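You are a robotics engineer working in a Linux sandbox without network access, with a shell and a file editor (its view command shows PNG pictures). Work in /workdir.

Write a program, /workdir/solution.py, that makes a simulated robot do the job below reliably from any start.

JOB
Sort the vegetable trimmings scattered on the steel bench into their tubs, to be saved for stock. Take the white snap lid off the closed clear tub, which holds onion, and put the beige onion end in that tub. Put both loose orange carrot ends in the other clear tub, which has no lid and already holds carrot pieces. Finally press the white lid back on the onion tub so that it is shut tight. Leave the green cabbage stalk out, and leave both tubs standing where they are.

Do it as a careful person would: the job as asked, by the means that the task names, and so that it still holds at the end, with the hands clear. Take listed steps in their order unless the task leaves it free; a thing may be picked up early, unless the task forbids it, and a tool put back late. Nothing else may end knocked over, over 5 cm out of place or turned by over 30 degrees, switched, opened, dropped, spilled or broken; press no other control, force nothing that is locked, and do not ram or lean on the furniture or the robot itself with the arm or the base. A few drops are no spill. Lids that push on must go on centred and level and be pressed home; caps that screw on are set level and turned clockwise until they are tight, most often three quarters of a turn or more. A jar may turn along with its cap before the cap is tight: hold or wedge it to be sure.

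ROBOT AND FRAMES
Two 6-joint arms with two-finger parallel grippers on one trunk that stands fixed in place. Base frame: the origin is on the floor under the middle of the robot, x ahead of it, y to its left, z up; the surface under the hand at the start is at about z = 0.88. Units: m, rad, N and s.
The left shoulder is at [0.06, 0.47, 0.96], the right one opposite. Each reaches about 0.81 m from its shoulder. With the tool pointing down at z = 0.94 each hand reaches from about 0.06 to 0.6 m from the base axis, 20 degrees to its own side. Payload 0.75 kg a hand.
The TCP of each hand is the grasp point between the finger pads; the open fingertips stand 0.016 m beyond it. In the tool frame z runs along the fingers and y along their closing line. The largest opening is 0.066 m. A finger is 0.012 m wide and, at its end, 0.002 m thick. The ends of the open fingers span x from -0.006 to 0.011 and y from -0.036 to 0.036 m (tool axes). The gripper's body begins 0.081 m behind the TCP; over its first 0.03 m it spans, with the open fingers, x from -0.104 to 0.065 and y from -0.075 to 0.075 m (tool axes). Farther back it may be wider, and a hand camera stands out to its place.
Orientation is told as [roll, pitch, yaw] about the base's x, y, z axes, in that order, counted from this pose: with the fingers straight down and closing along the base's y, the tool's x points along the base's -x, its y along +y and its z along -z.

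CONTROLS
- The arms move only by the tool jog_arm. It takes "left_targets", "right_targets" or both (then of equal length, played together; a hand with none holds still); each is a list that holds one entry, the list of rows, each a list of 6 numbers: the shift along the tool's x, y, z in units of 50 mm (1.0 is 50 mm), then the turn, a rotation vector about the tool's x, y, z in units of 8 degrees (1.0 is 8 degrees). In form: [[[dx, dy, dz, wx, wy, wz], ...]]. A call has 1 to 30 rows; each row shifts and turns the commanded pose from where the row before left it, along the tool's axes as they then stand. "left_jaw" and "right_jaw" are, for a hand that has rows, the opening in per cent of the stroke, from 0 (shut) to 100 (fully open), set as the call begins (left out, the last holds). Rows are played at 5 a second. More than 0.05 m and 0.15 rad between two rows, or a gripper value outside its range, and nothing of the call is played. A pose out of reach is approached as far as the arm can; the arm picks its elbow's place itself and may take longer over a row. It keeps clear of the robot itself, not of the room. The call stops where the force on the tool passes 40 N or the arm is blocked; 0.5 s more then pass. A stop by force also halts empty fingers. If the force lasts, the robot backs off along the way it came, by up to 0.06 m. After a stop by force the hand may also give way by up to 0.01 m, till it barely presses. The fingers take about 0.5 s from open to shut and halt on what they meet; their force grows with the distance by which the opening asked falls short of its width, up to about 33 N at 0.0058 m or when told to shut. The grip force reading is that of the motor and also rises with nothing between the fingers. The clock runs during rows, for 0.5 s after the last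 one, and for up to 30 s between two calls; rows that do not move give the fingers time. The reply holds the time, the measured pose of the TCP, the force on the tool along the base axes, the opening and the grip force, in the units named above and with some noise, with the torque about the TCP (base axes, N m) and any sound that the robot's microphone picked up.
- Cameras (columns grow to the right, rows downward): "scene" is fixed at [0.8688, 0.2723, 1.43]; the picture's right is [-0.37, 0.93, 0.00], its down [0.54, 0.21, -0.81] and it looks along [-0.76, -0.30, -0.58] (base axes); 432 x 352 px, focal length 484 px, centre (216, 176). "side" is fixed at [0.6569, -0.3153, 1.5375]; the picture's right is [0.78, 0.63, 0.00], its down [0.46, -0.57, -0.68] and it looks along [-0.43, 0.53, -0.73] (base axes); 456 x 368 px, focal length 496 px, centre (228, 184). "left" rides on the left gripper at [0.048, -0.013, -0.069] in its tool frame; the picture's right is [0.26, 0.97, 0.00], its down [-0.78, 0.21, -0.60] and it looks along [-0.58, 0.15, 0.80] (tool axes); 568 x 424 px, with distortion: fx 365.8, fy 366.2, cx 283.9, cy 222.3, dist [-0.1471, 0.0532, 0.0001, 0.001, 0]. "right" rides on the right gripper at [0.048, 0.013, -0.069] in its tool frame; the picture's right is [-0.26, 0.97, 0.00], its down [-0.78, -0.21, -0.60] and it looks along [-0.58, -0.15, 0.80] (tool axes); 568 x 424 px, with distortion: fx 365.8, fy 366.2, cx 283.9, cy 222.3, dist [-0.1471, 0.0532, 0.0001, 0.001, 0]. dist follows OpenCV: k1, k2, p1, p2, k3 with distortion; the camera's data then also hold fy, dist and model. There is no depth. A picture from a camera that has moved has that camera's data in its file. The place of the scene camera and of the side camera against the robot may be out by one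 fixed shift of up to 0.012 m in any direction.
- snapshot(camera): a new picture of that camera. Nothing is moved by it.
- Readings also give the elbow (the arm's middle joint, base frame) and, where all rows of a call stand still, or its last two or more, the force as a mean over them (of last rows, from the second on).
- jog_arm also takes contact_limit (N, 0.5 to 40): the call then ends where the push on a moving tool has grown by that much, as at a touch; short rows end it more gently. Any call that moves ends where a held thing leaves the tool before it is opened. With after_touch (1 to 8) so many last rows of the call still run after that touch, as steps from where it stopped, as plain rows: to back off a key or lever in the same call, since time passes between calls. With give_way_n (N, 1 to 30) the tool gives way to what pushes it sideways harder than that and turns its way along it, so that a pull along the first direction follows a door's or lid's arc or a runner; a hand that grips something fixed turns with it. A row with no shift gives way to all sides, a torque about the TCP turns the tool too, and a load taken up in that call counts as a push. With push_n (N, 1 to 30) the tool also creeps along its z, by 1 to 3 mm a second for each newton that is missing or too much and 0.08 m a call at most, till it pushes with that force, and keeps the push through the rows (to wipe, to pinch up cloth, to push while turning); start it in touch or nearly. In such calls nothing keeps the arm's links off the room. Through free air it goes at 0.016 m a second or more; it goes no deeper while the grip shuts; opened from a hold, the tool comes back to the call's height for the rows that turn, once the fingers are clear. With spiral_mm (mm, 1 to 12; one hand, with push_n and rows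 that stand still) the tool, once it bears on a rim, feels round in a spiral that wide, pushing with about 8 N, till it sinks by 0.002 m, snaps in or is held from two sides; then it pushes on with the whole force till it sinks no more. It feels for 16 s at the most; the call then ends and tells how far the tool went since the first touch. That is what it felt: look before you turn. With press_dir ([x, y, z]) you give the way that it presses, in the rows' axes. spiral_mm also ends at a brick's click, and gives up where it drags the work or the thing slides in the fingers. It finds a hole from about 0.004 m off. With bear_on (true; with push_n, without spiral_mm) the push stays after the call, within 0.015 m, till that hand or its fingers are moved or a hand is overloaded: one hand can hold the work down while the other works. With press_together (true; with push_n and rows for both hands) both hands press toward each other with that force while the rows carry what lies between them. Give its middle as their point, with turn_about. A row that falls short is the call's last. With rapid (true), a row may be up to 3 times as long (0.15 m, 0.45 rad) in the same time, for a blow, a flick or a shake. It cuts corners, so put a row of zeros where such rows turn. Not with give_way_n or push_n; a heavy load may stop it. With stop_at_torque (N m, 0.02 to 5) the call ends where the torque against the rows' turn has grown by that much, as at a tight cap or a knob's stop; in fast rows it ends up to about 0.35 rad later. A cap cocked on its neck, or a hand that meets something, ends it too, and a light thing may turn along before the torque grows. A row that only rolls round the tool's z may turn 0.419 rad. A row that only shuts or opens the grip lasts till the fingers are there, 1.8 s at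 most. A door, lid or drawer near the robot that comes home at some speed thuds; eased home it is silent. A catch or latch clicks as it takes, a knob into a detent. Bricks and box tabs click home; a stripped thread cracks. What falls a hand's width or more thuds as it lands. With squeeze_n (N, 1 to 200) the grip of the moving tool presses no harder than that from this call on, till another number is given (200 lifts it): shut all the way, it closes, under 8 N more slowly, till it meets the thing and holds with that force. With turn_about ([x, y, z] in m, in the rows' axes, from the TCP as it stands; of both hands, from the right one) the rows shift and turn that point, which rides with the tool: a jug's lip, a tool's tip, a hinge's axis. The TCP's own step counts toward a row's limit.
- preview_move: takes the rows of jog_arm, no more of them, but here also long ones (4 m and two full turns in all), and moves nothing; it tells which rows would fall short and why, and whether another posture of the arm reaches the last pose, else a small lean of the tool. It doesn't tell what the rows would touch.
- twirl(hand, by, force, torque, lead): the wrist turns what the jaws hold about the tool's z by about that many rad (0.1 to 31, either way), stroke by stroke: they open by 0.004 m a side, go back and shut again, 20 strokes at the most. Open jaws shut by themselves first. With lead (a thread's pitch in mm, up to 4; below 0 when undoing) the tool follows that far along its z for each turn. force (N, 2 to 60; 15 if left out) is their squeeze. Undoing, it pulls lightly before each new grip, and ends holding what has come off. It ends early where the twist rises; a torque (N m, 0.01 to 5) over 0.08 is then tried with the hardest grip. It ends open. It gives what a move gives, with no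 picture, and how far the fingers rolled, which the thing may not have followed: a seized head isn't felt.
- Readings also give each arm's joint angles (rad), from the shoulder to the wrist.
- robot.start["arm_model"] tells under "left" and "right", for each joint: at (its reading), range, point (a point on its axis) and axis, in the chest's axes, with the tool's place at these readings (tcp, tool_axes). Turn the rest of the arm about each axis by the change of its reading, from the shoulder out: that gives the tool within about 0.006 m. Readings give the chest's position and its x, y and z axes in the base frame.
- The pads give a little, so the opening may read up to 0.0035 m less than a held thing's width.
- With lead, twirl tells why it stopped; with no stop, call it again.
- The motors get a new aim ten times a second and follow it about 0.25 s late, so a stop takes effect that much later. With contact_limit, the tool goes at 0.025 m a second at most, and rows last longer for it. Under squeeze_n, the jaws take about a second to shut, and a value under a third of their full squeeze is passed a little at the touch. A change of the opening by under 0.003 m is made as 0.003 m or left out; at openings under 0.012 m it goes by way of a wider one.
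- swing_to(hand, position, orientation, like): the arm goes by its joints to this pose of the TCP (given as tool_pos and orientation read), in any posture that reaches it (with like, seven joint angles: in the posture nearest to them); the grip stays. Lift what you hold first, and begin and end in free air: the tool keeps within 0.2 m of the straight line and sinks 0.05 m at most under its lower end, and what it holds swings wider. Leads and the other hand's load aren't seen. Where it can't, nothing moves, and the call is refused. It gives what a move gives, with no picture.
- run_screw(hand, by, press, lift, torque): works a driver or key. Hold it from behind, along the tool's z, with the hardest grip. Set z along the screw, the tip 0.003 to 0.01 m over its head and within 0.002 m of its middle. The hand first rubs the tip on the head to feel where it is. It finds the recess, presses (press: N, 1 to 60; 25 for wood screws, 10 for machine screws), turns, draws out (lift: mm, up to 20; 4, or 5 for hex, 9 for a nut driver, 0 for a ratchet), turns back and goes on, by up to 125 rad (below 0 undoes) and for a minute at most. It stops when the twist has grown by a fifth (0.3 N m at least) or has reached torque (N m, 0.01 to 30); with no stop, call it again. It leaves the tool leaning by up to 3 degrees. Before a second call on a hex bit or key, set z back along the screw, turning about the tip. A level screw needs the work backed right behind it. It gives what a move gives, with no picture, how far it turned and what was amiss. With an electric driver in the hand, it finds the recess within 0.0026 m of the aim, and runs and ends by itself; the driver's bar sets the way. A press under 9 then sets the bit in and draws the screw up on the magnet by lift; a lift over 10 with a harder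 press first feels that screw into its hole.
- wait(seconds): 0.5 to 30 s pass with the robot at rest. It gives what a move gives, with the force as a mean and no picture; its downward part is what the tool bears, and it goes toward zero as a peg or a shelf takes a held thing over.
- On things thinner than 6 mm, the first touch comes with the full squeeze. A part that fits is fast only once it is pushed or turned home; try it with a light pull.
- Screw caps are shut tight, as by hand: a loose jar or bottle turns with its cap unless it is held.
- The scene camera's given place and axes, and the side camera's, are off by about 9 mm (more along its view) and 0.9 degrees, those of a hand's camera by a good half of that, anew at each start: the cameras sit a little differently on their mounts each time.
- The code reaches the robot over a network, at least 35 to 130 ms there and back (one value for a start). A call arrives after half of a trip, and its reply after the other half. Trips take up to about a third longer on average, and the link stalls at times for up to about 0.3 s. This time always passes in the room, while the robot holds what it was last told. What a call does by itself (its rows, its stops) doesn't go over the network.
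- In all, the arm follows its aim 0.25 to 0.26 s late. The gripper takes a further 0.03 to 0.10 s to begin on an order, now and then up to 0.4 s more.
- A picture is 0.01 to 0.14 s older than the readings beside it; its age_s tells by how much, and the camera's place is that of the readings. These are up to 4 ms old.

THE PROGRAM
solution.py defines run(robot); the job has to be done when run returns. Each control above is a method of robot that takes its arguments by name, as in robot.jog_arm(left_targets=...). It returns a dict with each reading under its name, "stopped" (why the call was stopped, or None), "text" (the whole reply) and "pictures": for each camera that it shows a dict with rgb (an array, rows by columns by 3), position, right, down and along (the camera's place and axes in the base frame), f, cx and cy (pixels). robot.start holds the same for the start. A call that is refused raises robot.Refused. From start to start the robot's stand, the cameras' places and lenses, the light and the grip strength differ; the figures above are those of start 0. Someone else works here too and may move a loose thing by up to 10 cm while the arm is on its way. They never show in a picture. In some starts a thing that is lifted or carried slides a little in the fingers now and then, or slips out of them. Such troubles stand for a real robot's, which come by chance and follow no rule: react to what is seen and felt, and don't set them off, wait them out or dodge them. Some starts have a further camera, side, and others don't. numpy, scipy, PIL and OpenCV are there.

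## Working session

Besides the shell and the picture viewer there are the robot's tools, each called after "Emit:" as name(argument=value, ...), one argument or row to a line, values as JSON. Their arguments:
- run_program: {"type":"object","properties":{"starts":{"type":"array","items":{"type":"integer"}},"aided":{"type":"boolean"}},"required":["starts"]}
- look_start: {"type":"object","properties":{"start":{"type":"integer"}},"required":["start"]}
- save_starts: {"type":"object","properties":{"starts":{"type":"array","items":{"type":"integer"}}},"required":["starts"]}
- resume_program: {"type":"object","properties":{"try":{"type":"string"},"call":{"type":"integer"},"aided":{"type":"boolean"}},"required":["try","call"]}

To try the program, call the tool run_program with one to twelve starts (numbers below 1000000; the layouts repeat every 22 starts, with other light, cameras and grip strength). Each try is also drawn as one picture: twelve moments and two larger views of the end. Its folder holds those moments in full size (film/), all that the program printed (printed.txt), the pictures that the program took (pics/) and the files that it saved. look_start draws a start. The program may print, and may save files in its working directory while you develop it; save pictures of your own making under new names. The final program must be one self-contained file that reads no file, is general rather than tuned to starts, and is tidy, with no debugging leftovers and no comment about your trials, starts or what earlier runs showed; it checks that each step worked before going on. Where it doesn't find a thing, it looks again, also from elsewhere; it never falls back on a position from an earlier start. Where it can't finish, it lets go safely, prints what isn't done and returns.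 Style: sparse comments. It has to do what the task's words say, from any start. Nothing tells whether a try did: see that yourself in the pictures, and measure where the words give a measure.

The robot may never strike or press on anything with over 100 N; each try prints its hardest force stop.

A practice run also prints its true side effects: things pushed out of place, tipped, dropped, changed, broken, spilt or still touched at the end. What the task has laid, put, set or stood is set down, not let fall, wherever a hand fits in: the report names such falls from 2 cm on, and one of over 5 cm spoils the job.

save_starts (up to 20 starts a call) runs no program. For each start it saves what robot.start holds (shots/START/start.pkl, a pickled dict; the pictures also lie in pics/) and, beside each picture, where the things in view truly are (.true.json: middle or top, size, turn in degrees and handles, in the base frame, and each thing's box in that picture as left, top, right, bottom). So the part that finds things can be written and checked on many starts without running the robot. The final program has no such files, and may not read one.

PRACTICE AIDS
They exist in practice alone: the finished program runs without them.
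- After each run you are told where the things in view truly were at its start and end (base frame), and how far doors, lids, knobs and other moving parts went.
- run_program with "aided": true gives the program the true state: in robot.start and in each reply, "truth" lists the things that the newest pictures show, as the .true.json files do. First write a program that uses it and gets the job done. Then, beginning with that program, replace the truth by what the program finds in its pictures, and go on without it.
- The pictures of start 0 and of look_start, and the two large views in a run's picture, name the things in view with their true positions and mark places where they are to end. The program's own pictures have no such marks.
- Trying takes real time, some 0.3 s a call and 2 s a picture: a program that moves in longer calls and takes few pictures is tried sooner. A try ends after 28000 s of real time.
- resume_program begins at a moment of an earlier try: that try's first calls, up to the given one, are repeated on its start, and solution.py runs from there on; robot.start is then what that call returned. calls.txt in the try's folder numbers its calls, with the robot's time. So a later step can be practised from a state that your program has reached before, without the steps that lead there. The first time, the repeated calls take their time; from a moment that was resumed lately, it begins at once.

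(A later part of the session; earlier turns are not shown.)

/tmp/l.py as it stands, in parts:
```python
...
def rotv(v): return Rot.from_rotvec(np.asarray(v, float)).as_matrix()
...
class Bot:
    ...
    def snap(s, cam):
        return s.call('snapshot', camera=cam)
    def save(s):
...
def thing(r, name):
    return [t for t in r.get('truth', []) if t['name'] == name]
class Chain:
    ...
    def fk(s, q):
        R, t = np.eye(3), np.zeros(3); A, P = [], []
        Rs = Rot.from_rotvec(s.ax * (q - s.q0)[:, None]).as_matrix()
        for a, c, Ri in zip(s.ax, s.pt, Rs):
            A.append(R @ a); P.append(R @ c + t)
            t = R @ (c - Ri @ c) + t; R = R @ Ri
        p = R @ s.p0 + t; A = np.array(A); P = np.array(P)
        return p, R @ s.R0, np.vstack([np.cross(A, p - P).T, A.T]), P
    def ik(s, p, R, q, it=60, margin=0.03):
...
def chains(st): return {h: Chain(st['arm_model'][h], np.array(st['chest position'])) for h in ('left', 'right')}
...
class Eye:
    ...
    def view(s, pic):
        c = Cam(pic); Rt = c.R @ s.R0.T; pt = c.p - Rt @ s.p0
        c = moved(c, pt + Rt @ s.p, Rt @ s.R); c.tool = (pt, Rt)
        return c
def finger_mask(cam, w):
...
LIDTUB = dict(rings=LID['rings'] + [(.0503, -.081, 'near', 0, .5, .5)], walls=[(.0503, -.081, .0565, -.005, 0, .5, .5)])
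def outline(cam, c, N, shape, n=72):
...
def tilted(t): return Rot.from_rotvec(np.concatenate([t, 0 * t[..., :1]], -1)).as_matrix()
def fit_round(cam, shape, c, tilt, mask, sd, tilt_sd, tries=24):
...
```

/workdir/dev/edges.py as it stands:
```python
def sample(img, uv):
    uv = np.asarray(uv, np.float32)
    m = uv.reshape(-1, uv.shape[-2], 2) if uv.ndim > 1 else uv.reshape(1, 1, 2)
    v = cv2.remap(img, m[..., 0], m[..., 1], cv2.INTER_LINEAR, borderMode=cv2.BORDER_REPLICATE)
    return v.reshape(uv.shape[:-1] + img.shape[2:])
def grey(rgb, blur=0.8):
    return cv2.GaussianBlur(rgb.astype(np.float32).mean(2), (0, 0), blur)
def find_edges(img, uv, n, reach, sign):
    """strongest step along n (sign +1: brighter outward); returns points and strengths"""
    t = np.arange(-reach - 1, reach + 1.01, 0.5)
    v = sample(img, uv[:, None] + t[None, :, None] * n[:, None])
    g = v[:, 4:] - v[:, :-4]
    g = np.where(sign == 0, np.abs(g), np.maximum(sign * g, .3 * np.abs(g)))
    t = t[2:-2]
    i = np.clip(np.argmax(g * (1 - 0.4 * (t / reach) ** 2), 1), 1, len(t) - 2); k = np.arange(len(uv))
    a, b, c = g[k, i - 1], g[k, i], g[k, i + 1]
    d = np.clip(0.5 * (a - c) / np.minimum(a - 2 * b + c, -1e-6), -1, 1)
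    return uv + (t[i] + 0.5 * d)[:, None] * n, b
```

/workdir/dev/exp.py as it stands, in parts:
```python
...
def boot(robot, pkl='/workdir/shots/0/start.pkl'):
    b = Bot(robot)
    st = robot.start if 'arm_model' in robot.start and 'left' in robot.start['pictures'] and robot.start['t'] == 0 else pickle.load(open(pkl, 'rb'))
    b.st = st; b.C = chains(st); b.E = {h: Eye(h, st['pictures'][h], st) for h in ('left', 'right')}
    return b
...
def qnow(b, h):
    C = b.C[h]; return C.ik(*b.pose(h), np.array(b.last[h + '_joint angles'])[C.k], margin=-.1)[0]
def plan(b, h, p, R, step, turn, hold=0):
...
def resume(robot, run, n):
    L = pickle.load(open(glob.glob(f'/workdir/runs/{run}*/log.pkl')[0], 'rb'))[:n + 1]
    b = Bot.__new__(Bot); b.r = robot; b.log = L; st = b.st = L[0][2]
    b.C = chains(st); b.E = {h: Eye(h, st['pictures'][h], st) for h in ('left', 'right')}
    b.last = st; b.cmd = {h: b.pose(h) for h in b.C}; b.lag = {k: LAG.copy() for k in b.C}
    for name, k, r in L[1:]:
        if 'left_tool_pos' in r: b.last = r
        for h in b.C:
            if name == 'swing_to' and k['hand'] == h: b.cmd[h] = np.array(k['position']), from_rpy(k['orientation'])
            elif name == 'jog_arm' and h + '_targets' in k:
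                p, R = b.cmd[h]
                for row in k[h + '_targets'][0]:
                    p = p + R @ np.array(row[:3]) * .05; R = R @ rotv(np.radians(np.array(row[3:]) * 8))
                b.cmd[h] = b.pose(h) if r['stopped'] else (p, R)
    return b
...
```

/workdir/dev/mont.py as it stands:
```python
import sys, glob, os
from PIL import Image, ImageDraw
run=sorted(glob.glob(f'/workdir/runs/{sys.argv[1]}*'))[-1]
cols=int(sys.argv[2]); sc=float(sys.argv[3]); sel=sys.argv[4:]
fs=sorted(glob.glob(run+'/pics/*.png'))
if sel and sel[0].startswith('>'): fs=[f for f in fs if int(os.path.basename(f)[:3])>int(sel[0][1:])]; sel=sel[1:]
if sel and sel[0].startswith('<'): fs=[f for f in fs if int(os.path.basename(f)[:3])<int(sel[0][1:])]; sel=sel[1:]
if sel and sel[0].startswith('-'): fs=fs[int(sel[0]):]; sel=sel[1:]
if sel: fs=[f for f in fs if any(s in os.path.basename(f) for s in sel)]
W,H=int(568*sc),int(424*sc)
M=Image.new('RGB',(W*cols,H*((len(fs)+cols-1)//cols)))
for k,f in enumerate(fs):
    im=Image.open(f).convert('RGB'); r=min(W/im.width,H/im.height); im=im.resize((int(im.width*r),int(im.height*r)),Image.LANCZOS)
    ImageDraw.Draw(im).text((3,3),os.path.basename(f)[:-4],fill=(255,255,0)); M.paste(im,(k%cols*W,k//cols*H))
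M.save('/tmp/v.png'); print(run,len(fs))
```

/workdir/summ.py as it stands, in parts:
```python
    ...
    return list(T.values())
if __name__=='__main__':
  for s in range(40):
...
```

Emit:
run_program(
  starts=[0,1,2,3],
  aided=true,
)

```text
start 0: the program ran to its end; ended at 33 s after 34 calls; force stops 0; side effects: none; picture: runs/018_start0/film.png
truly, at the start (base frame, m): food tub middle [0.45, -0.02, 0.921], turned 90.0 degrees; onion end middle [0.349, 0.059, 0.89], turned 90.0 degrees; carrot end middle [0.352, 0.153, 0.889], turned 91.0 degrees; food tub middle [0.45, 0.24, 0.921], turned 90.0 degrees; carrot end middle [0.455, 0.11, 0.888], turned 91.0 degrees; food tub lid middle [0.45, -0.02, 0.961], turned 90.0 degrees; old carrot piece middle [0.437, 0.238, 0.892], turned 101.0 degrees; ramekin middle [0.41, -0.16, 0.9], turned 90.0 degrees; peeled onion half middle [0.424, -0.02, 0.895], turned 90.0 degrees; old carrot piece middle [0.469, 0.246, 0.893], turned 101.0 degrees; cabbage stalk middle [0.371, 0.36, 0.89], turned 90.0 degrees; peeled onion half middle [0.463, -0.043, 0.895], turned 90.0 degrees; peeled onion half middle [0.463, 0.002, 0.895], turned 90.0 degrees; table spoon middle [0.623, 0.25, 0.885], turned -179.0 degrees; fork middle [0.627, 0.205, 0.885], turned 178.0 degrees; table spoon middle [0.621, 0.34, 0.885], turned -177.0 degrees
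truly, at the end (base frame, m): food tub middle [0.45, -0.02, 0.921], turned 90.0 degrees; onion end middle [0.349, 0.059, 0.89], turned 90.0 degrees; carrot end middle [0.352, 0.153, 0.889], turned 91.0 degrees; food tub middle [0.449, 0.241, 0.921], turned 89.0 degrees; carrot end middle [0.455, 0.11, 0.888], turned 91.0 degrees; food tub lid middle [0.45, -0.02, 0.961], turned 90.0 degrees; ramekin middle [0.41, -0.16, 0.9], turned 90.0 degrees; peeled onion half middle [0.463, -0.043, 0.895], turned 90.0 degrees; peeled onion half middle [0.424, -0.02, 0.895], turned 90.0 degrees; peeled onion half middle [0.463, 0.002, 0.895], turned 90.0 degrees; cabbage stalk middle [0.371, 0.36, 0.89], turned 90.0 degrees; dinner plate middle [0.65, -0.26, 0.892], turned 90.0 degrees; old carrot piece middle [0.436, 0.239, 0.892], turned 100.0 degrees; old carrot piece middle [0.468, 0.246, 0.893], turned 100.0 degrees; soup bowl middle [0.795, -0.035, 0.912], turned 90.0 degrees; water glass middle [0.725, 0.122, 0.938], turned 90.0 degrees
.3227 1.1934 0.0101 1.1897 0.762 ] 3.420160136643272e-08 [0.85, 0.335, 0.0, 1.196, 0.01, 1.192, 0.756]
    truth [('tub', [0.45, -0.02, 0.921], 0, 90.0), ('tub lid', [0.45, -0.02, 0.961], 0, 90.0)]
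#23 swing t=23.0 right p=[ 0.4173 -0.0602  1.0524] err=[-0.6 -1.9 -8.6] rot=[-1.1  0.7  0.3] F=[-14.7, -17.3, -9.3] T=[0.36, -0.24, 0.06] w=0.066 g=0.2 stop=None 
   q [0.852  0.3622 1.1333 0.0102 1.2098 1.5478] 1.6023438151953656e-08 [0.85, 0.368, 0.0, 1.145, 0.01, 1.213, 1.541]
    truth [('tub', [0.45, -0.02, 0.921], 0, 90.0), ('tub lid', [0.45, -0.02, 0.961], 0, 90.0)]
#25 swing t=25.8 right p=[ 0.4138 -0.0635  1.0375] err=[  2.4   2.5 -23.5] rot=[-1.9  1.9 -0.4] F=[7.6, 7.8, -1.9] T=[0.34, -0.2, -0.04] w=0.066 g=0.0 stop=None 
   q [ 0.852   0.3221  1.1946  0.0086  1.1889 -1.0698] 8.859153861994568e-09 [0.852, 0.367, 0.0, 1.194, 0.009, 1.192, -1.063]
    truth [('tub', [0.45, -0.02, 0.921], 0, 90.0), ('tub lid', [0.45, -0.02, 0.961], 0, 90.0)]
#27 swing t=27.0 right p=[ 0.4487 -0.081   1.0521] err=[-1.3 -1.  -8.9] rot=[-0.9  0.3  0. ] F=[-20.0, -14.1, -10.1] T=[0.15, -0.39, -0.13] w=0.066 g=0.1 stop=None 
   q [ 0.6399  0.4652  0.997   0.4213  1.3669 -0.9521] 2.744718628130788e-08 [0.642, 0.466, 0.0, 1.021, 0.412, 1.358, -0.955]
    truth [('tub', [0.45, -0.02, 0.921], 0, 90.0), ('tub lid', [0.45, -0.02, 0.961], 0, 90.0)]
#29 swing t=29.2 right p=[ 0.3946 -0.0331  1.0365] err=[  2.6   2.4 -24.5] rot=[-2.4  1.5 -0.1] F=[13.2, 22.5, 6.2] T=[-0.27, 0.31, -0.17] w=0.066 g=0.1 stop=None 
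   q [ 1.0705  0.3605  1.1941 -0.4651  1.1786  0.8984] 5.554837395256219e-09 [1.068, 0.407, 0.0, 1.19, -0.461, 1.185, 0.894]
    truth [('tub', [0.45, -0.02, 0.921], 0, 90.0), ('tub lid', [0.45, -0.02, 0.961], 0, 90.0)]
#31 swing t=31.7 right p=[ 0.4515 -0.1185  1.0193] err=[  1.5   1.5 -21.7] rot=[-1.5  2.1  0.2] F=[18.1, 8.8, 0.8] T=[-0.11, 0.15, 0.19] w=0.066 g=0.0 stop=None 
   q [0.4459 0.2865 1.5383 1.0078 1.0639 0.0378] 3.5903445926295114e-07 [0.449, 0.328, 0.0, 1.536, 0.998, 1.066, 0.042]
    truth [('tub', [0.45, -0.02, 0.921], 0, 90.0), ('tub lid', [0.45, -0.02, 0.961], 0, 90.0)]
#33 swing t=33.1 right p=[ 0.4497 -0.119   1.0179] err=[-0.3  1.  -3.1] rot=[-0.8  0.1  0.2] F=[3.2, 2.9, 5.0] T=[-0.29, -0.09, -0.32] w=0.066 g=0.1 stop=None 
   q [ 0.381   0.3577  1.74    1.5396  1.1231 -0.473 ] 4.0974623329783904e-08 [0.384, 0.363, 0.0, 1.733, 1.524, 1.119, -0.464]
    truth [('tub', [0.45, -0.02, 0.921], 0, 90.0), ('tub lid', [0.45, -0.02, 0.961], 0, 90.0)]
skip 10 20 90

start 1: the program ran to its end; ended at 33 s after 34 calls; force stops 0; side effects: none; picture: runs/018_start1/film.png
truly, at the start (base frame, m): food tub middle [0.4, -0.02, 0.921], turned 90.0 degrees; onion end middle [0.299, 0.059, 0.89], turned 90.0 degrees; carrot end middle [0.302, 0.153, 0.889], turned 91.0 degrees; food tub middle [0.4, 0.24, 0.921], turned 90.0 degrees; carrot end middle [0.405, 0.11, 0.888], turned 91.0 degrees; food tub lid middle [0.4, -0.02, 0.961], turned 90.0 degrees; old carrot piece middle [0.387, 0.238, 0.892], turned 101.0 degrees; peeled onion half middle [0.374, -0.02, 0.895], turned 90.0 degrees; old carrot piece middle [0.419, 0.246, 0.893], turned 101.0 degrees; peeled onion half middle [0.413, -0.043, 0.895], turned 90.0 degrees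; cabbage stalk middle [0.321, 0.36, 0.89], turned 90.0 degrees; ramekin middle [0.36, -0.16, 0.9], turned 90.0 degrees; table spoon middle [0.573, 0.25, 0.885], turned -179.0 degrees; fork middle [0.577, 0.205, 0.885], turned 178.0 degrees; fork middle [0.587, 0.295, 0.885], turned -177.0 degrees; table spoon middle [0.571, 0.34, 0.885], turned -177.0 degrees
truly, at the end (base frame, m): food tub middle [0.4, -0.02, 0.921], turned 90.0 degrees; onion end middle [0.299, 0.059, 0.89], turned 90.0 degrees; carrot end middle [0.302, 0.153, 0.889], turned 91.0 degrees; food tub middle [0.399, 0.241, 0.921], turned 89.0 degrees; carrot end middle [0.405, 0.11, 0.888], turned 91.0 degrees; food tub lid middle [0.4, -0.02, 0.961], turned 90.0 degrees; ramekin middle [0.36, -0.16, 0.9], turned 90.0 degrees; peeled onion half middle [0.413, -0.043, 0.895], turned 90.0 degrees; peeled onion half middle [0.374, -0.02, 0.895], turned 90.0 degrees; peeled onion half middle [0.413, 0.002, 0.895], turned 90.0 degrees; cabbage stalk middle [0.321, 0.36, 0.89], turned 90.0 degrees; dinner plate middle [0.6, -0.26, 0.892], turned 90.0 degrees; old carrot piece middle [0.386, 0.239, 0.892], turned 100.0 degrees; old carrot piece middle [0.418, 0.246, 0.893], turned 100.0 degrees; soup bowl middle [0.745, -0.035, 0.912], turned 90.0 degrees; water glass middle [0.675, 0.122, 0.938], turned 90.0 degrees
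0.207   1.3615 -0.0315  1.1384  0.8603] 2.1527786349896142e-07 [0.939, 0.213, 0.0, 1.356, -0.026, 1.15, 0.848]
    truth [('tub', [0.4, -0.02, 0.921], 0, 90.0), ('tub lid', [0.4, -0.02, 0.961], 0, 90.0)]
#23 swing t=22.7 right p=[ 0.3669 -0.0605  1.0537] err=[-1.  -2.2 -7.3] rot=[-0.9  0.5  0. ] F=[-10.4, -15.6, -7.6] T=[0.22, 0.0, 0.04] w=0.0659 g=0.1 stop=None 
   q [ 0.94    0.2428  1.3107 -0.0303  1.1527  1.6433] 8.83344245934941e-08 [0.939, 0.246, 0.0, 1.326, -0.033, 1.152, 1.644]
    truth [('tub', [0.4, -0.02, 0.921], 0, 90.0), ('tub lid', [0.4, -0.02, 0.961], 0, 90.0)]
#25 swing t=25.4 right p=[ 0.3631 -0.0641  1.0401] err=[  1.7   1.9 -20.9] rot=[-1.9  1.6 -0.2] F=[13.6, 18.0, 6.3] T=[-0.32, 0.1, -0.05] w=0.0659 g=0.0 stop=None 
   q [ 0.9418  0.2068  1.3618 -0.033   1.1382 -0.9715] 3.585148066994492e-06 [0.941, 0.246, 0.0, 1.365, -0.031, 1.14, -0.969]
    truth [('tub', [0.4, -0.02, 0.921], 0, 90.0), ('tub lid', [0.4, -0.02, 0.961], 0, 90.0)]
#27 swing t=26.7 right p=[ 0.3985 -0.0811  1.0532] err=[-1.5 -1.1 -7.8] rot=[-0.9  0.3  0.2] F=[-14.8, -12.1, -7.8] T=[0.07, -0.3, -0.1] w=0.0659 g=0.0 stop=None 
   q [ 0.7069  0.3055  1.2458  0.4103  1.2584 -0.9263] 3.734406841208612e-09 [0.709, 0.307, 0.0, 1.264, 0.403, 1.253, -0.929]
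    truth [('tub', [0.4, -0.02, 0.921], 0, 90.0), ('tub lid', [0.4, -0.02, 0.961], 0, 90.0)]
#29 swing t=28.9 right p=[ 0.3434 -0.034   1.0459] err=[  1.4   1.5 -15.1] rot=[-1.6  1.1  0.2] F=[6.9, 13.3, 4.5] T=[-0.17, 0.25, -0.06] w=0.0659 g=0.1 stop=None 
   q [ 1.1706  0.2788  1.3166 -0.5086  1.1894  1.0144] 3.234901056008084e-08 [1.166, 0.307, 0.0, 1.316, -0.497, 1.192, 1.004]
    truth [('tub', [0.4, -0.02, 0.921], 0, 90.0), ('tub lid', [0.4, -0.02, 0.961], 0, 90.0)]
#31 swing t=31.4 right p=[ 0.4009 -0.1185  1.0219] err=[  0.9   1.5 -19.1] rot=[-1.6  1.9  0.3] F=[17.2, 9.3, 0.7] T=[-0.11, 0.13, 0.24] w=0.0659 g=0.1 stop=None 
   q [0.5019 0.1455 1.7389 1.0374 0.9871 0.0108] 1.7417339577758338e-07 [0.504, 0.183, 0.0, 1.737, 1.025, 0.99, 0.016]
    truth [('tub', [0.4, -0.02, 0.921], 0, 90.0), ('tub lid', [0.4, -0.02, 0.961], 0, 90.0)]
#33 swing t=32.9 right p=[ 0.3998 -0.1192  1.0188] err=[-0.2  0.8 -2.2] rot=[-0.7 -0.3  0.2] F=[0.6, 1.7, 6.0] T=[-0.28, -0.09, -0.22] w=0.0659 g=0.1 stop=None 
   q [ 0.4311  0.2302  1.9394  1.6028  1.0809 -0.5538] 1.851309208160935e-07 [0.435, 0.232, 0.0, 1.936, 1.59, 1.073, -0.552]
    truth [('tub', [0.4, -0.02, 0.921], 0, 90.0), ('tub lid', [0.4, -0.02, 0.961], 0, 90.0)]
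skip 10 20 90

start 2: the program ran to its end; ended at 35 s after 34 calls; force stops 0; side effects: none; picture: runs/018_start2/film.png
truly, at the start (base frame, m): food tub middle [0.4, 0.03, 0.921], turned 90.0 degrees; onion end middle [0.299, 0.109, 0.89], turned 90.0 degrees; carrot end middle [0.302, 0.203, 0.889], turned 91.0 degrees; food tub middle [0.4, 0.29, 0.921], turned 90.0 degrees; carrot end middle [0.405, 0.16, 0.888], turned 91.0 degrees; old carrot piece middle [0.387, 0.288, 0.892], turned 101.0 degrees; old carrot piece middle [0.419, 0.296, 0.893], turned 101.0 degrees; cabbage stalk middle [0.321, 0.41, 0.89], turned 90.0 degrees; food tub lid middle [0.4, 0.03, 0.961], turned 90.0 degrees; table spoon middle [0.573, 0.3, 0.885], turned -179.0 degrees; peeled onion half middle [0.413, 0.052, 0.895], turned 90.0 degrees; peeled onion half middle [0.374, 0.03, 0.895], turned 90.0 degrees; fork middle [0.577, 0.255, 0.885], turned 178.0 degrees; table spoon middle [0.571, 0.39, 0.885], turned -177.0 degrees; fork middle [0.587, 0.345, 0.885], turned -177.0 degrees; peeled onion half middle [0.413, 0.007, 0.895], turned 90.0 degrees
truly, at the end (base frame, m): food tub middle [0.4, 0.03, 0.921], turned 90.0 degrees; onion end middle [0.299, 0.109, 0.89], turned 90.0 degrees; carrot end middle [0.302, 0.203, 0.889], turned 91.0 degrees; food tub middle [0.4, 0.29, 0.921], turned 90.0 degrees; carrot end middle [0.405, 0.16, 0.888], turned 91.0 degrees; food tub lid middle [0.4, 0.03, 0.961], turned 90.0 degrees; ramekin middle [0.36, -0.11, 0.9], turned 90.0 degrees; peeled onion half middle [0.413, 0.007, 0.895], turned 90.0 degrees; peeled onion half middle [0.374, 0.03, 0.895], turned 90.0 degrees; peeled onion half middle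 [0.413, 0.052, 0.895], turned 90.0 degrees; cabbage stalk middle [0.321, 0.41, 0.89], turned 90.0 degrees; dinner plate middle [0.6, -0.21, 0.892], turned 90.0 degrees; old carrot piece middle [0.387, 0.288, 0.892], turned 101.0 degrees; old carrot piece middle [0.419, 0.296, 0.893], turned 101.0 degrees; soup bowl middle [0.745, 0.015, 0.912], turned 90.0 degrees; water glass middle [0.675, 0.172, 0.938], turned 90.0 degrees
one 
   q [ 1.005   0.3621  1.1332 -0.0588  1.2143  0.9252] 2.1170540544514097e-06 [1.005, 0.377, 0.0, 1.129, -0.054, 1.227, 0.915]
    truth [('tub', [0.4, 0.03, 0.921], 0, 90.0), ('tub lid', [0.4, 0.03, 0.961], 0, 90.0)]
#23 swing t=23.7 right p=[ 0.3665 -0.0091  1.0532] err=[-1.4 -0.8 -7.8] rot=[-1.   0.5  0.6] F=[-7.3, -11.9, -3.7] T=[0.0, 0.03, 0.01] w=0.0661 g=0.1 stop=None 
   q [ 1.0022  0.4028  1.0699 -0.0569  1.2362  1.7062] 7.194451181250153e-07 [1.004, 0.41, 0.0, 1.08, -0.056, 1.239, 1.696]
    truth [('tub', [0.4, 0.03, 0.921], 0, 90.0), ('tub lid', [0.4, 0.03, 0.961], 0, 90.0)]
#25 swing t=26.5 right p=[ 0.363  -0.0132  1.0358] err=[  1.6   2.8 -25.2] rot=[-2.4  1.6 -0.1] F=[5.8, 8.5, -1.7] T=[0.2, -0.27, -0.04] w=0.0661 g=0.0 stop=None 
   q [ 1.0054  0.3624  1.1327 -0.0603  1.2146 -0.9066] 7.885610887885304e-07 [1.005, 0.408, 0.0, 1.133, -0.059, 1.22, -0.904]
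    truth [('tub', [0.4, 0.03, 0.921], 0, 90.0), ('tub lid', [0.4, 0.03, 0.961], 0, 90.0)]
#27 swing t=27.9 right p=[ 0.3991 -0.0313  1.0526] err=[-0.9 -1.3 -8.4] rot=[-1.2 -0.   0.3] F=[-14.7, -14.7, -8.3] T=[0.15, -0.3, -0.09] w=0.0661 g=0.0 stop=None 
   q [ 0.7857  0.4425  1.0332  0.3753  1.2982 -0.8202] 6.573586386833082e-07 [0.791, 0.445, 0.0, 1.049, 0.361, 1.295, -0.824]
    truth [('tub', [0.4, 0.03, 0.921], 0, 90.0), ('tub lid', [0.4, 0.03, 0.961], 0, 90.0)]
#29 swing t=30.2 right p=[0.3418 0.0139 1.0553] err=[-0.2 -0.6 -5.7] rot=[-0.6  0.8  0.3] F=[0.0, -0.5, 4.4] T=[-0.19, 0.22, -0.08] w=0.0661 g=0.1 stop=None 
   q [ 1.2103  0.4609  1.0348 -0.5048  1.2957  1.    ] 1.486549074012171e-07 [1.206, 0.466, 0.0, 1.038, -0.494, 1.297, 0.991]
    truth [('tub', [0.4, 0.03, 0.921], 0, 90.0), ('tub lid', [0.4, 0.03, 0.961], 0, 90.0)]
#31 swing t=32.8 right p=[ 0.401  -0.0681  1.0191] err=[  1.    1.9 -21.9] rot=[-1.9  1.7  0.3] F=[15.8, 11.2, 0.5] T=[-0.12, 0.13, 0.32] w=0.0661 g=0.1 stop=None 
   q [0.6073 0.2282 1.6234 1.0112 0.918  0.1094] 4.5684788773081826e-07 [0.611, 0.269, 0.0, 1.621, 0.997, 0.918, 0.117]
    truth [('tub', [0.4, 0.03, 0.921], 0, 90.0), ('tub lid', [0.4, 0.03, 0.961], 0, 90.0)]
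#33 swing t=34.4 right p=[ 0.3991 -0.0696  1.018 ] err=[-0.9  0.4 -3. ] rot=[-0.7 -0.2  0.1] F=[0.8, 1.9, 5.7] T=[-0.21, -0.08, -0.2] w=0.0661 g=0.1 stop=None 
   q [ 0.5449  0.295   1.8399  1.6478  0.9841 -0.5196] 7.019334293900148e-08 [0.548, 0.297, 0.0, 1.84, 1.635, 0.976, -0.517]
    truth [('tub', [0.4, 0.03, 0.921], 0, 90.0), ('tub lid', [0.4, 0.03, 0.961], 0, 90.0)]
skip 10 20 90

start 3: the program ran to its end; ended at 34 s after 34 calls; force stops 0; side effects: none; picture: runs/018_start3/film.png
truly, at the start (base frame, m): food tub middle [0.45, -0.02, 0.921], turned 90.0 degrees; onion end middle [0.349, 0.059, 0.89], turned 90.0 degrees; carrot end middle [0.352, 0.153, 0.889], turned 91.0 degrees; food tub middle [0.45, 0.24, 0.921], turned 90.0 degrees; carrot end middle [0.455, 0.11, 0.888], turned 91.0 degrees; food tub lid middle [0.45, -0.02, 0.961], turned 90.0 degrees; old carrot piece middle [0.437, 0.238, 0.892], turned 101.0 degrees; ramekin middle [0.41, -0.16, 0.9], turned 90.0 degrees; peeled onion half middle [0.424, -0.02, 0.895], turned 90.0 degrees; old carrot piece middle [0.469, 0.246, 0.893], turned 101.0 degrees; cabbage stalk middle [0.371, 0.36, 0.89], turned 90.0 degrees; peeled onion half middle [0.463, 0.002, 0.895], turned 90.0 degrees; table spoon middle [0.623, 0.25, 0.885], turned -179.0 degrees; fork middle [0.627, 0.205, 0.885], turned 178.0 degrees; table spoon middle [0.621, 0.34, 0.885], turned -177.0 degrees; fork middle [0.637, 0.295, 0.885], turned -177.0 degrees
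truly, at the end (base frame, m): food tub middle [0.45, -0.02, 0.921], turned 90.0 degrees; onion end middle [0.349, 0.059, 0.89], turned 90.0 degrees; carrot end middle [0.352, 0.153, 0.889], turned 91.0 degrees; food tub middle [0.45, 0.24, 0.921], turned 90.0 degrees; carrot end middle [0.455, 0.11, 0.888], turned 91.0 degrees; food tub lid middle [0.45, -0.02, 0.961], turned 90.0 degrees; ramekin middle [0.41, -0.16, 0.9], turned 90.0 degrees; peeled onion half middle [0.463, -0.043, 0.895], turned 90.0 degrees; peeled onion half middle [0.424, -0.02, 0.895], turned 90.0 degrees; peeled onion half middle [0.463, 0.002, 0.895], turned 90.0 degrees; dinner plate middle [0.65, -0.26, 0.892], turned 90.0 degrees; cabbage stalk middle [0.371, 0.36, 0.89], turned 90.0 degrees; old carrot piece middle [0.437, 0.238, 0.892], turned 101.0 degrees; old carrot piece middle [0.469, 0.246, 0.893], turned 101.0 degrees; soup bowl middle [0.795, -0.035, 0.912], turned 90.0 degrees; water glass middle [0.725, 0.122, 0.938], turned 90.0 degrees
 1.1936 0.0103 1.1896 0.7611] 3.3951221881492966e-08 [0.852, 0.333, 0.0, 1.192, 0.007, 1.201, 0.763]
    truth [('tub', [0.45, -0.02, 0.921], 0, 90.0), ('tub lid', [0.45, -0.02, 0.961], 0, 90.0)]
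#23 swing t=23.7 right p=[ 0.4168 -0.0595  1.0536] err=[-1.1 -1.2 -7.4] rot=[-0.7  0.5  0.1] F=[-11.9, -15.4, -7.8] T=[0.2, -0.25, 0.02] w=0.0659 g=0.1 stop=None 
   q [0.8516 0.3622 1.1334 0.0103 1.2097 1.5471] 1.5901508748714022e-08 [0.852, 0.365, 0.0, 1.148, 0.009, 1.206, 1.545]
    truth [('tub', [0.45, -0.02, 0.921], 0, 90.0), ('tub lid', [0.45, -0.02, 0.961], 0, 90.0)]
#25 swing t=26.4 right p=[ 0.4138 -0.0639  1.0386] err=[  2.4   2.1 -22.4] rot=[-1.9  1.8 -0.5] F=[14.2, 15.5, 5.6] T=[-0.23, 0.34, -0.06] w=0.0659 g=0.0 stop=None 
   q [ 0.8513  0.3226  1.1939  0.0089  1.1893 -1.0708] 8.936657155540497e-09 [0.852, 0.365, 0.0, 1.19, 0.007, 1.196, -1.061]
    truth [('tub', [0.45, -0.02, 0.921], 0, 90.0), ('tub lid', [0.45, -0.02, 0.961], 0, 90.0)]
#27 swing t=27.7 right p=[ 0.4488 -0.0812  1.0536] err=[-1.2 -1.2 -7.4] rot=[-1.   0.   0.4] F=[-18.1, -12.7, -7.7] T=[0.08, -0.35, -0.09] w=0.0659 g=0.0 stop=None 
   q [ 0.6393  0.4657  0.9963  0.4214  1.3674 -0.9529] 2.7851537801393636e-08 [0.644, 0.468, 0.0, 1.012, 0.408, 1.363, -0.96]
    truth [('tub', [0.45, -0.02, 0.921], 0, 90.0), ('tub lid', [0.45, -0.02, 0.961], 0, 90.0)]
#29 swing t=29.9 right p=[ 0.3938 -0.0333  1.0348] err=[  1.8   2.2 -26.2] rot=[-2.6  1.8  0.1] F=[11.4, 21.3, 3.7] T=[-0.24, 0.29, -0.15] w=0.0659 g=0.2 stop=None 
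   q [ 1.0701  0.3603  1.1945 -0.465   1.1782  0.8978] 5.454892798612499e-09 [1.068, 0.407, 0.0, 1.194, -0.457, 1.183, 0.89]
    truth [('tub', [0.45, -0.02, 0.921], 0, 90.0), ('tub lid', [0.45, -0.02, 0.961], 0, 90.0)]
#31 swing t=32.4 right p=[ 0.4513 -0.1191  1.0181] err=[  1.3   0.9 -22.9] rot=[-1.7  2.3  0.4] F=[17.8, 7.6, 0.5] T=[-0.17, 0.18, 0.34] w=0.0659 g=0.1 stop=None 
   q [0.4454 0.287  1.538  1.0079 1.0644 0.037 ] 3.572979026120378e-07 [0.449, 0.33, 0.0, 1.536, 0.995, 1.07, 0.044]
    truth [('tub', [0.45, -0.02, 0.921], 0, 90.0), ('tub lid', [0.45, -0.02, 0.961], 0, 90.0)]
#33 swing t=33.8 right p=[ 0.4494 -0.1194  1.0178] err=[-0.6  0.6 -3.2] rot=[-1.   0.1  0. ] F=[1.1, 1.0, 5.1] T=[-0.3, -0.11, -0.27] w=0.0659 g=0.1 stop=None 
   q [ 0.3805  0.3583  1.7396  1.5395  1.1236 -0.4736] 4.0883686345669874e-08 [0.384, 0.358, 0.0, 1.74, 1.524, 1.114, -0.463]
    truth [('tub', [0.45, -0.02, 0.921], 0, 90.0), ('tub lid', [0.45, -0.02, 0.961], 0, 90.0)]
skip 10 20 90
```

```bash
ls /workdir/runs; cd /workdir/dev;  python3 mont.py 019 5 0.55 '>0'
```

```text
003_start0
004_start0
005_start0
006_start0
007_start0
008_start0
009_start0
010_start0
011_start0
012_start0
013_start0
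014_start0
015_start0
016_start0
017_start0
018_start0
018_start1
018_start2
018_start3Traceback (most recent call last):
  File "/workdir/dev/mont.py", line 3, in <module>
    run=sorted(glob.glob(f'/workdir/runs/{sys.argv[1]}*'))[-1]
        ~~~~~~~~~~~~~~~~~~~~~~~~~~~~~~~~~~~~~~~~~~~~~~~~~~^^^^
IndexError: list index out of range
```

View /tmp/v.png

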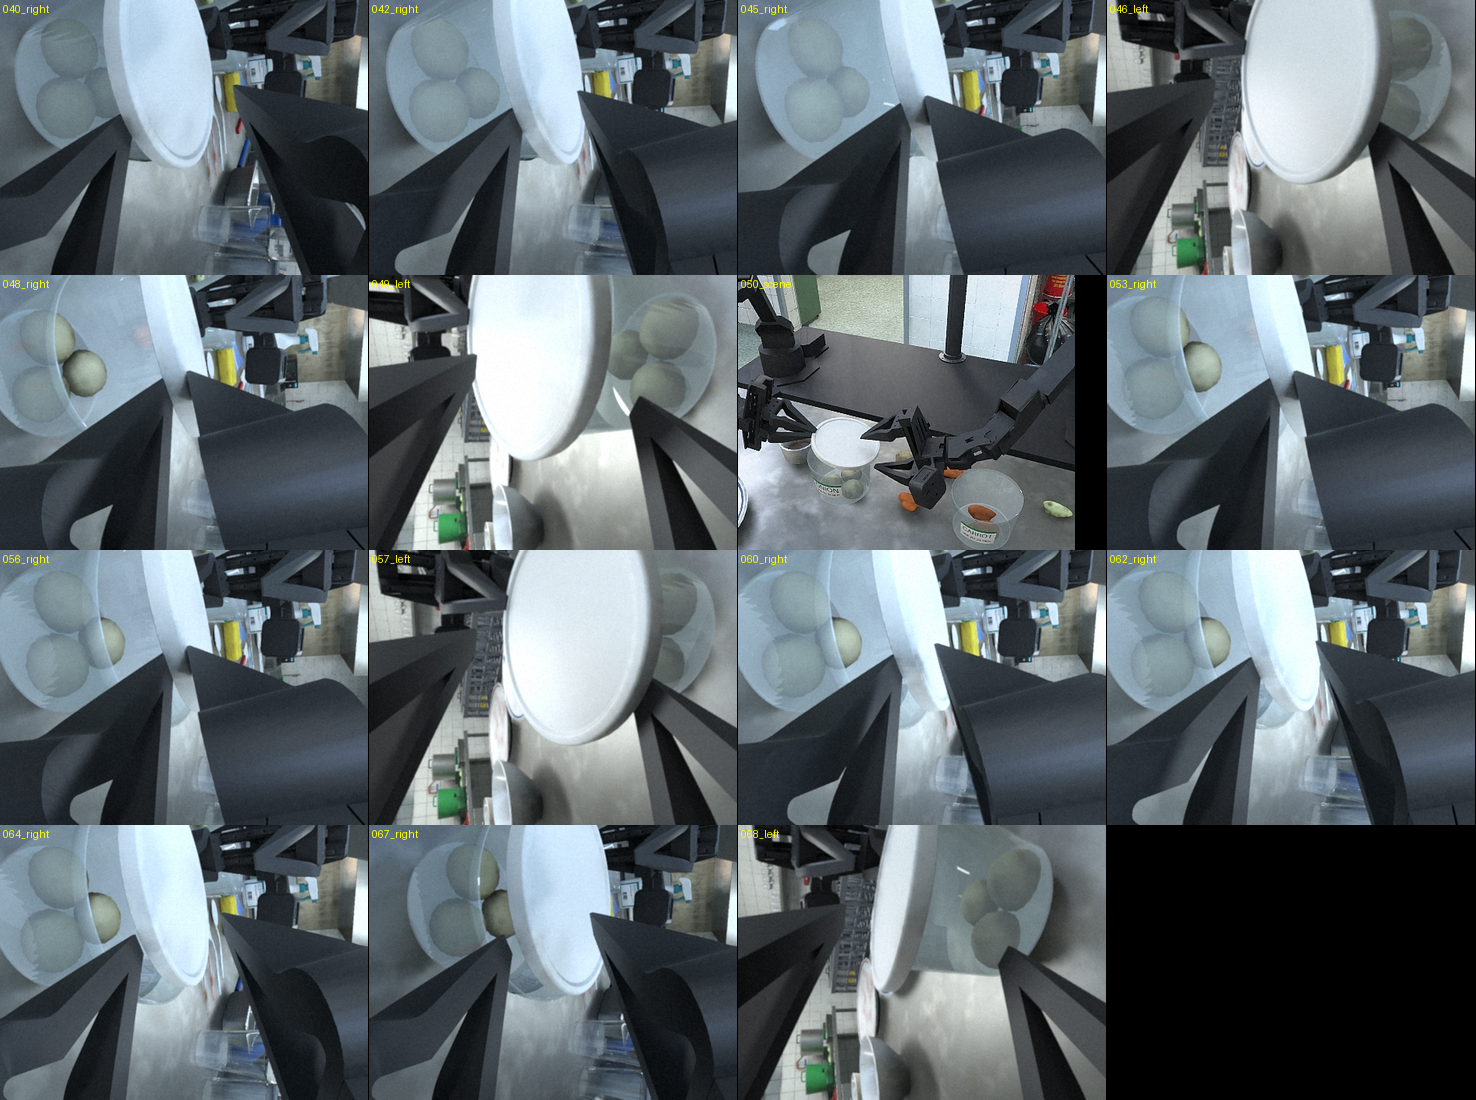

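```bash
cd /workdir/dev; cat lib0.py kin.py cam.py edges.py eye.py exp.py > /tmp/l.py; cat > /tmp/t5.py <<'E'
exec(open('/tmp/l.py').read())
import sys
from multiprocessing import Pool
def work(run):
    L=pickle.load(open(f'/workdir/runs/{run}/log.pkl','rb')); st=L[0][2]; C=chains(st); E={h:Eye(h,st['pictures'][h],st) for h in C}
    out=[]; last=st; ims=[]
    for name,k,r in L[1:]:
        if 'left_tool_pos' in r: last=r
        if name=='snapshot' and k['camera'] in C:
            h=k['camera']; cam=E[h].view(r['pictures'][h]); t=thing(r,'food tub lid')
            if not t: continue
            c=np.array(t[0]['centre']); pt,Rt=cam.tool
            x,fr,ng,sc=fit_round(cam,LIDTUB,c,(0,0),finger_mask(cam,last[h+'_width']),.015,.07)
            q=C[h].ik(pt,Rt,np.array(last[h+'_joint angles'])[C[h].k],margin=-.1)[0]
            out.append(dict(h=h,q=q,v=Rt.T@(x[:3]-pt),n=Rt.T@tilted(x[3:])[:,2],c=c,fr=fr,ng=ng))
            im=cam.rgb.copy(); P,uv,nn,A=outline(cam,x[:3],tilted(x[3:]),LIDTUB)
            for u in uv: cv2.circle(im,tuple(np.round(u).astype(int)),2,(255,0,0),-1)
            cv2.putText(im,f'{h} {fr:.2f} {ng}',(5,25),0,.8,(255,255,0),2); ims.append(cv2.resize(im,None,fx=.6,fy=.6,interpolation=cv2.INTER_AREA))
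    while len(ims)%4: ims.append(ims[0]*0)
    cv2.imwrite(f'/tmp/{run}.png',np.vstack([np.hstack(ims[i:i+4]) for i in range(0,len(ims),4)])[...,::-1])
    return run,C,out
if __name__=='__main__':
    R=Pool(4).map(work,sys.argv[1:]); pickle.dump(R,open('/tmp/cal.pkl','wb'))
E
nproc; python3 /tmp/t5.py 018_start0 018_start1 018_start2 018_start3; cat > /tmp/t6.py <<'E'
exec(open('/tmp/l.py').read())
for run,C,out in pickle.load(open('/tmp/cal.pkl','rb')):
  for h in C:
    O=[o for o in out if o['h']==h]
    def f(x,pr=True):
        r=[]
        for o in O:
            p,R=C[h].fk(o['q']+x[:6])[:2]; r+=list((p+R@o['v']-o['c']-x[6:9])*1000)+list(np.degrees((R@o['n'])[:2])*2)
        return np.r_[r,x[:6]/.05,x[6:9]/.003]
    x=least_squares(f,np.zeros(9),loss='soft_l1',x_scale=.01).x
    print(run,h,'dq deg',np.degrees(x[:6]).round(1),'shift',(x[6:9]*1000).round(1))
    r0=f(0*x)[:-9].reshape(-1,5); r=f(x)[:-9].reshape(-1,5)
    print('   before',np.sqrt((r0**2).mean(0)).round(1),'after',np.sqrt((r**2).mean(0)).round(1),'each',np.linalg.norm(r[:,:3],axis=1).round(1),'fr',np.array([o['fr'] for o in O]).round(2))
E
python3 /tmp/t6.py
```

```text
2
018_start0 left dq deg [ 1.5 -0.1  0.1 -3.7 -1.3 -3.5] shift [ 2.1 -2.8  1. ]
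   before [ 6.6  3.6  8.8 10.2  4.7] after [1.3 1.9 0.7 2.1 3.2] each [4.3 1.7 2.6 1.9 2.1 2.1 2.3 0.7] fr [0.57 0.89 0.74 0.65 0.77 0.9  0.52 0.68]
018_start0 right dq deg [ 0.1 -0.  -0.2 -1.4  1.1 -0.5] shift [ 0.8  0.9 -0.5]
   before [4.3 6.4 1.9 1.4 3.1] after [0.9 0.7 0.4 0.4 0.7] each [1.  0.9 1.6 1.5 2.  0.7 0.6 0.5] fr [0.9  0.8  0.73 0.86 0.86 0.85 0.87 0.91]
018_start1 left dq deg [ 0.7 -0.   0.  -1.7 -0.7 -0.5] shift [ 2.1 -4.1 -0.1]
   before [3.5 3.3 4.4 4.7 2.4] after [1.1 1.8 0.8 2.2 2.9] each [4.  1.6 2.9 1.1 1.3 2.3 2.5 0.9] fr [0.73 0.78 0.76 0.78 0.81 0.94 0.7  0.76]
018_start1 right dq deg [ 1.1  0.2 -0.3 -2.7 -0.6  1.1] shift [ 2.5  3.8 -0.4]
   before [5.8 3.1 6.4 4.1 2.5] after [0.9 0.9 0.5 0.5 0.9] each [1.4 1.3 1.8 1.8 1.9 1.  0.5 0.3] fr [0.87 0.89 0.82 0.82 0.82 0.91 0.83 0.86]
018_start2 left dq deg [ 0.2 -0.3 -0.4 -1.5  1.   1.8] shift [ 1.2 -1.7  3.8]
   before [5.3 7.4 4.7 2.5 5. ] after [3.2 1.8 4.  1.9 5.8] each [ 3.9 12.2  6.8  2.4  2.2  2.1  2.6  1.4] fr [0.61 0.49 0.47 0.59 0.76 0.9  0.59 0.6 ]
018_start2 right dq deg [ 0.3  0.2 -0.5 -0.9  0.4  1.5] shift [ 1.8  3.3 -0.3]
   before [2.8 4.1 1.5 1.5 0.9] after [0.9 0.9 0.4 0.7 0.7] each [1.  1.8 1.7 1.3 1.7 1.  0.5 0.5] fr [0.95 0.83 0.74 0.87 0.85 0.94 0.93 0.91]
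018_start3 left dq deg [-0.  -0.5  0.6  0.6 -1.3 -3.4] shift [ 2.4 -4.4 -0.3]
   before [4.3 3.3 4.1 4.3 3.9] after [0.8 1.8 0.8 1.9 3.2] each [4.  0.6 1.8 0.6 1.3 1.2 3.3 0.8] fr [0.59 0.83 0.67 0.75 0.8  0.84 0.62 0.7 ]
018_start3 right dq deg [ 0.   0.  -0.   0.8 -1.2  1.5] shift [ 3.5  5.1 -1.3]
   before [2.9 2.7 4.  2.  2.9] after [0.8 0.6 0.8 1.7 0.7] each [1.1 0.8 2.2 1.  2.  0.8 0.7 0.6] fr [0.93 0.89 0.64 0.82 0.9  0.8  0.87 0.9 ]
```

View /tmp/018_start1.png

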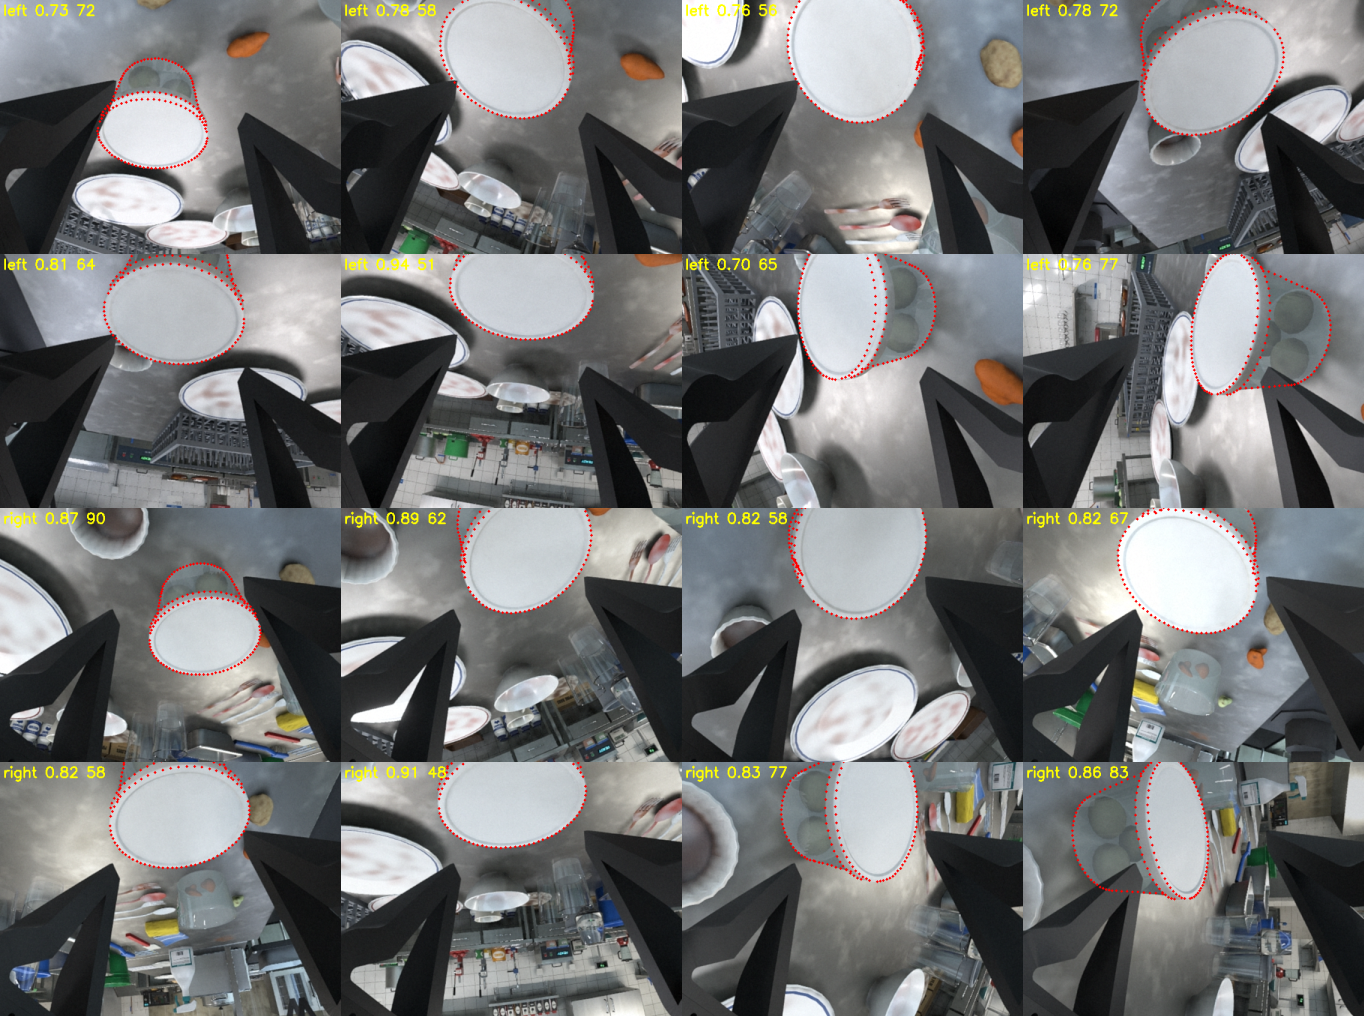

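```bash
cat > /tmp/t6.py <<'E'
exec(open('/tmp/l.py').read())
D=pickle.load(open('/tmp/cal.pkl','rb'))
def grav(C,q):
    p,R,J,P=C.fk(q); A=J[3:].T; t=np.zeros(6)
    for j in range(1,6):
        pts=[(p-R[:,2]*.11-R[:,0]*.01,.9)]+([((P[2]+P[4])/2,.9)] if j<3 else [])+([((P[1]+P[2])/2,.8)] if j<2 else [])
        t[j]=sum(m*np.cross(x-P[j],[0,0,-9.8])@A[j] for x,m in pts)
    return t
for h in ('left','right'):
  S=[(C[h],[dict(o,g=grav(C[h],o['q'])) for o in out if o['h']==h and o['fr']>.5]) for run,C,out in D]
  for name,sd in (('none',[0]*17),('cam',[.01]*3+[.03]*3+[0]*11),('scale',[0]*6+[.05]+[0]*10),('sag',[0]*7+[.02]*5+[0]*5),('lash',[0]*12+[.03]*5),('all',[.01]*3+[.03]*3+[.05]+[.02]*5+[.03]*5)):
    sd=np.array(sd)+1e-9
    def f(X):
        g=X[:17]*sd; r=[]
        for i,(C,O) in enumerate(S):
            x=X[17+6*i:23+6*i]*.03
            for o in O:
                dq=x+np.r_[0,g[7:12]]*o['g']+np.r_[0,g[12:17]]*np.tanh(o['g']/.05)
                p,R=C.fk(o['q']+dq)[:2]; cp=np.array([.048,0,-.069]); v=cp+g[:3]+rotv(g[3:6])@(o['v']-cp)*(1+g[6])
                r+=list((p+R@v-o['c'])*1000)+list(np.degrees((R@rotv(g[3:6])@o['n'])[:2])*1.5)
        return np.r_[r,X]
    X=least_squares(f,np.zeros(17+6*len(S)),loss='soft_l1').x; r=f(X)[:-len(X)].reshape(-1,5); g=X[:17]*sd
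    print(h,name,np.sqrt((r**2).mean(0)).round(2),'cam',(g[:3]*1000).round(1),np.degrees(g[3:6]).round(1),'sc',g[6].round(3),'sag',(g[7:12]*1000).round(1),'lash',np.degrees(g[12:]).round(1))
E
python3 /tmp/t6.py
```

```text
left none [1.14 2.01 0.83 1.6  2.52] cam [ 0. -0. -0.] [ 0.  0. -0.] sc 0.0 sag [-0. -0. -0. -0.  0.] lash [ 0.  0. -0.  0. -0.]
left cam [0.73 1.67 1.05 1.58 2.3 ] cam [ 2.6  1.5 -1.3] [ 0.4 -0.3  1.3] sc -0.0 sag [ 0. -0. -0.  0.  0.] lash [ 0.  0. -0.  0. -0.]
left scale [0.73 1.17 0.77 1.68 2.7 ] cam [ 0. -0. -0.] [-0. -0. -0.] sc -0.024 sag [-0.  0.  0. -0.  0.] lash [-0.  0. -0. -0.  0.]
left sag [0.88 1.79 0.63 1.74 2.59] cam [ 0.  0. -0.] [ 0. -0.  0.] sc -0.0 sag [ -1.4   5.5  14.6 -10.7  -2.5] lash [-0. -0.  0. -0.  0.]
left lash [0.99 1.74 0.72 1.72 2.55] cam [-0. -0.  0.] [0. 0. 0.] sc -0.0 sag [-0. -0. -0.  0. -0.] lash [-0.6  0.8  0.3 -0.1 -0.6]
left all [0.52 0.62 0.56 1.59 2.43] cam [-0.4  1.   6.1] [ 0.2 -0.4  1. ] sc -0.05 sag [ -1.9   1.1  -0.1 -13.    0.2] lash [ 0.7 -0.   0.   0.1 -0.5]
right none [0.94 1.01 0.65 0.78 0.57] cam [ 0. -0.  0.] [0. 0. 0.] sc -0.0 sag [ 0. -0. -0.  0. -0.] lash [-0.  0. -0. -0. -0.]
right cam [0.41 0.52 0.64 0.74 0.49] cam [ 2.3  0.7 -1.9] [ 0.  -0.3  0.6] sc -0.0 sag [-0.  0. -0.  0. -0.] lash [-0.  0. -0.  0. -0.]
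right scale [0.42 0.36 0.61 0.84 0.61] cam [ 0.  0. -0.] [-0. -0.  0.] sc -0.018 sag [ 0. -0. -0.  0.  0.] lash [ 0. -0. -0. -0. -0.]
right sag [0.65 0.79 0.6  0.88 0.63] cam [ 0. -0. -0.] [ 0. -0.  0.] sc 0.0 sag [ 0.8  3.1 10.5 -5.6  1.7] lash [-0. -0.  0.  0.  0.]
right lash [0.54 0.74 0.62 0.94 0.65] cam [ 0.  0. -0.] [-0. -0.  0.] sc -0.0 sag [-0. -0.  0.  0. -0.] lash [-0.5  0.5  0.2 -0.1 -0. ]
right all [0.34 0.34 0.58 0.7  0.45] cam [ 1.4  0.4 -0.1] [-0.  -0.2  0.6] sc -0.016 sag [-0.   2.2 -4.5 -5.1  0.3] lash [ 0.  -0.4 -0.1 -0.  -0.1]
```

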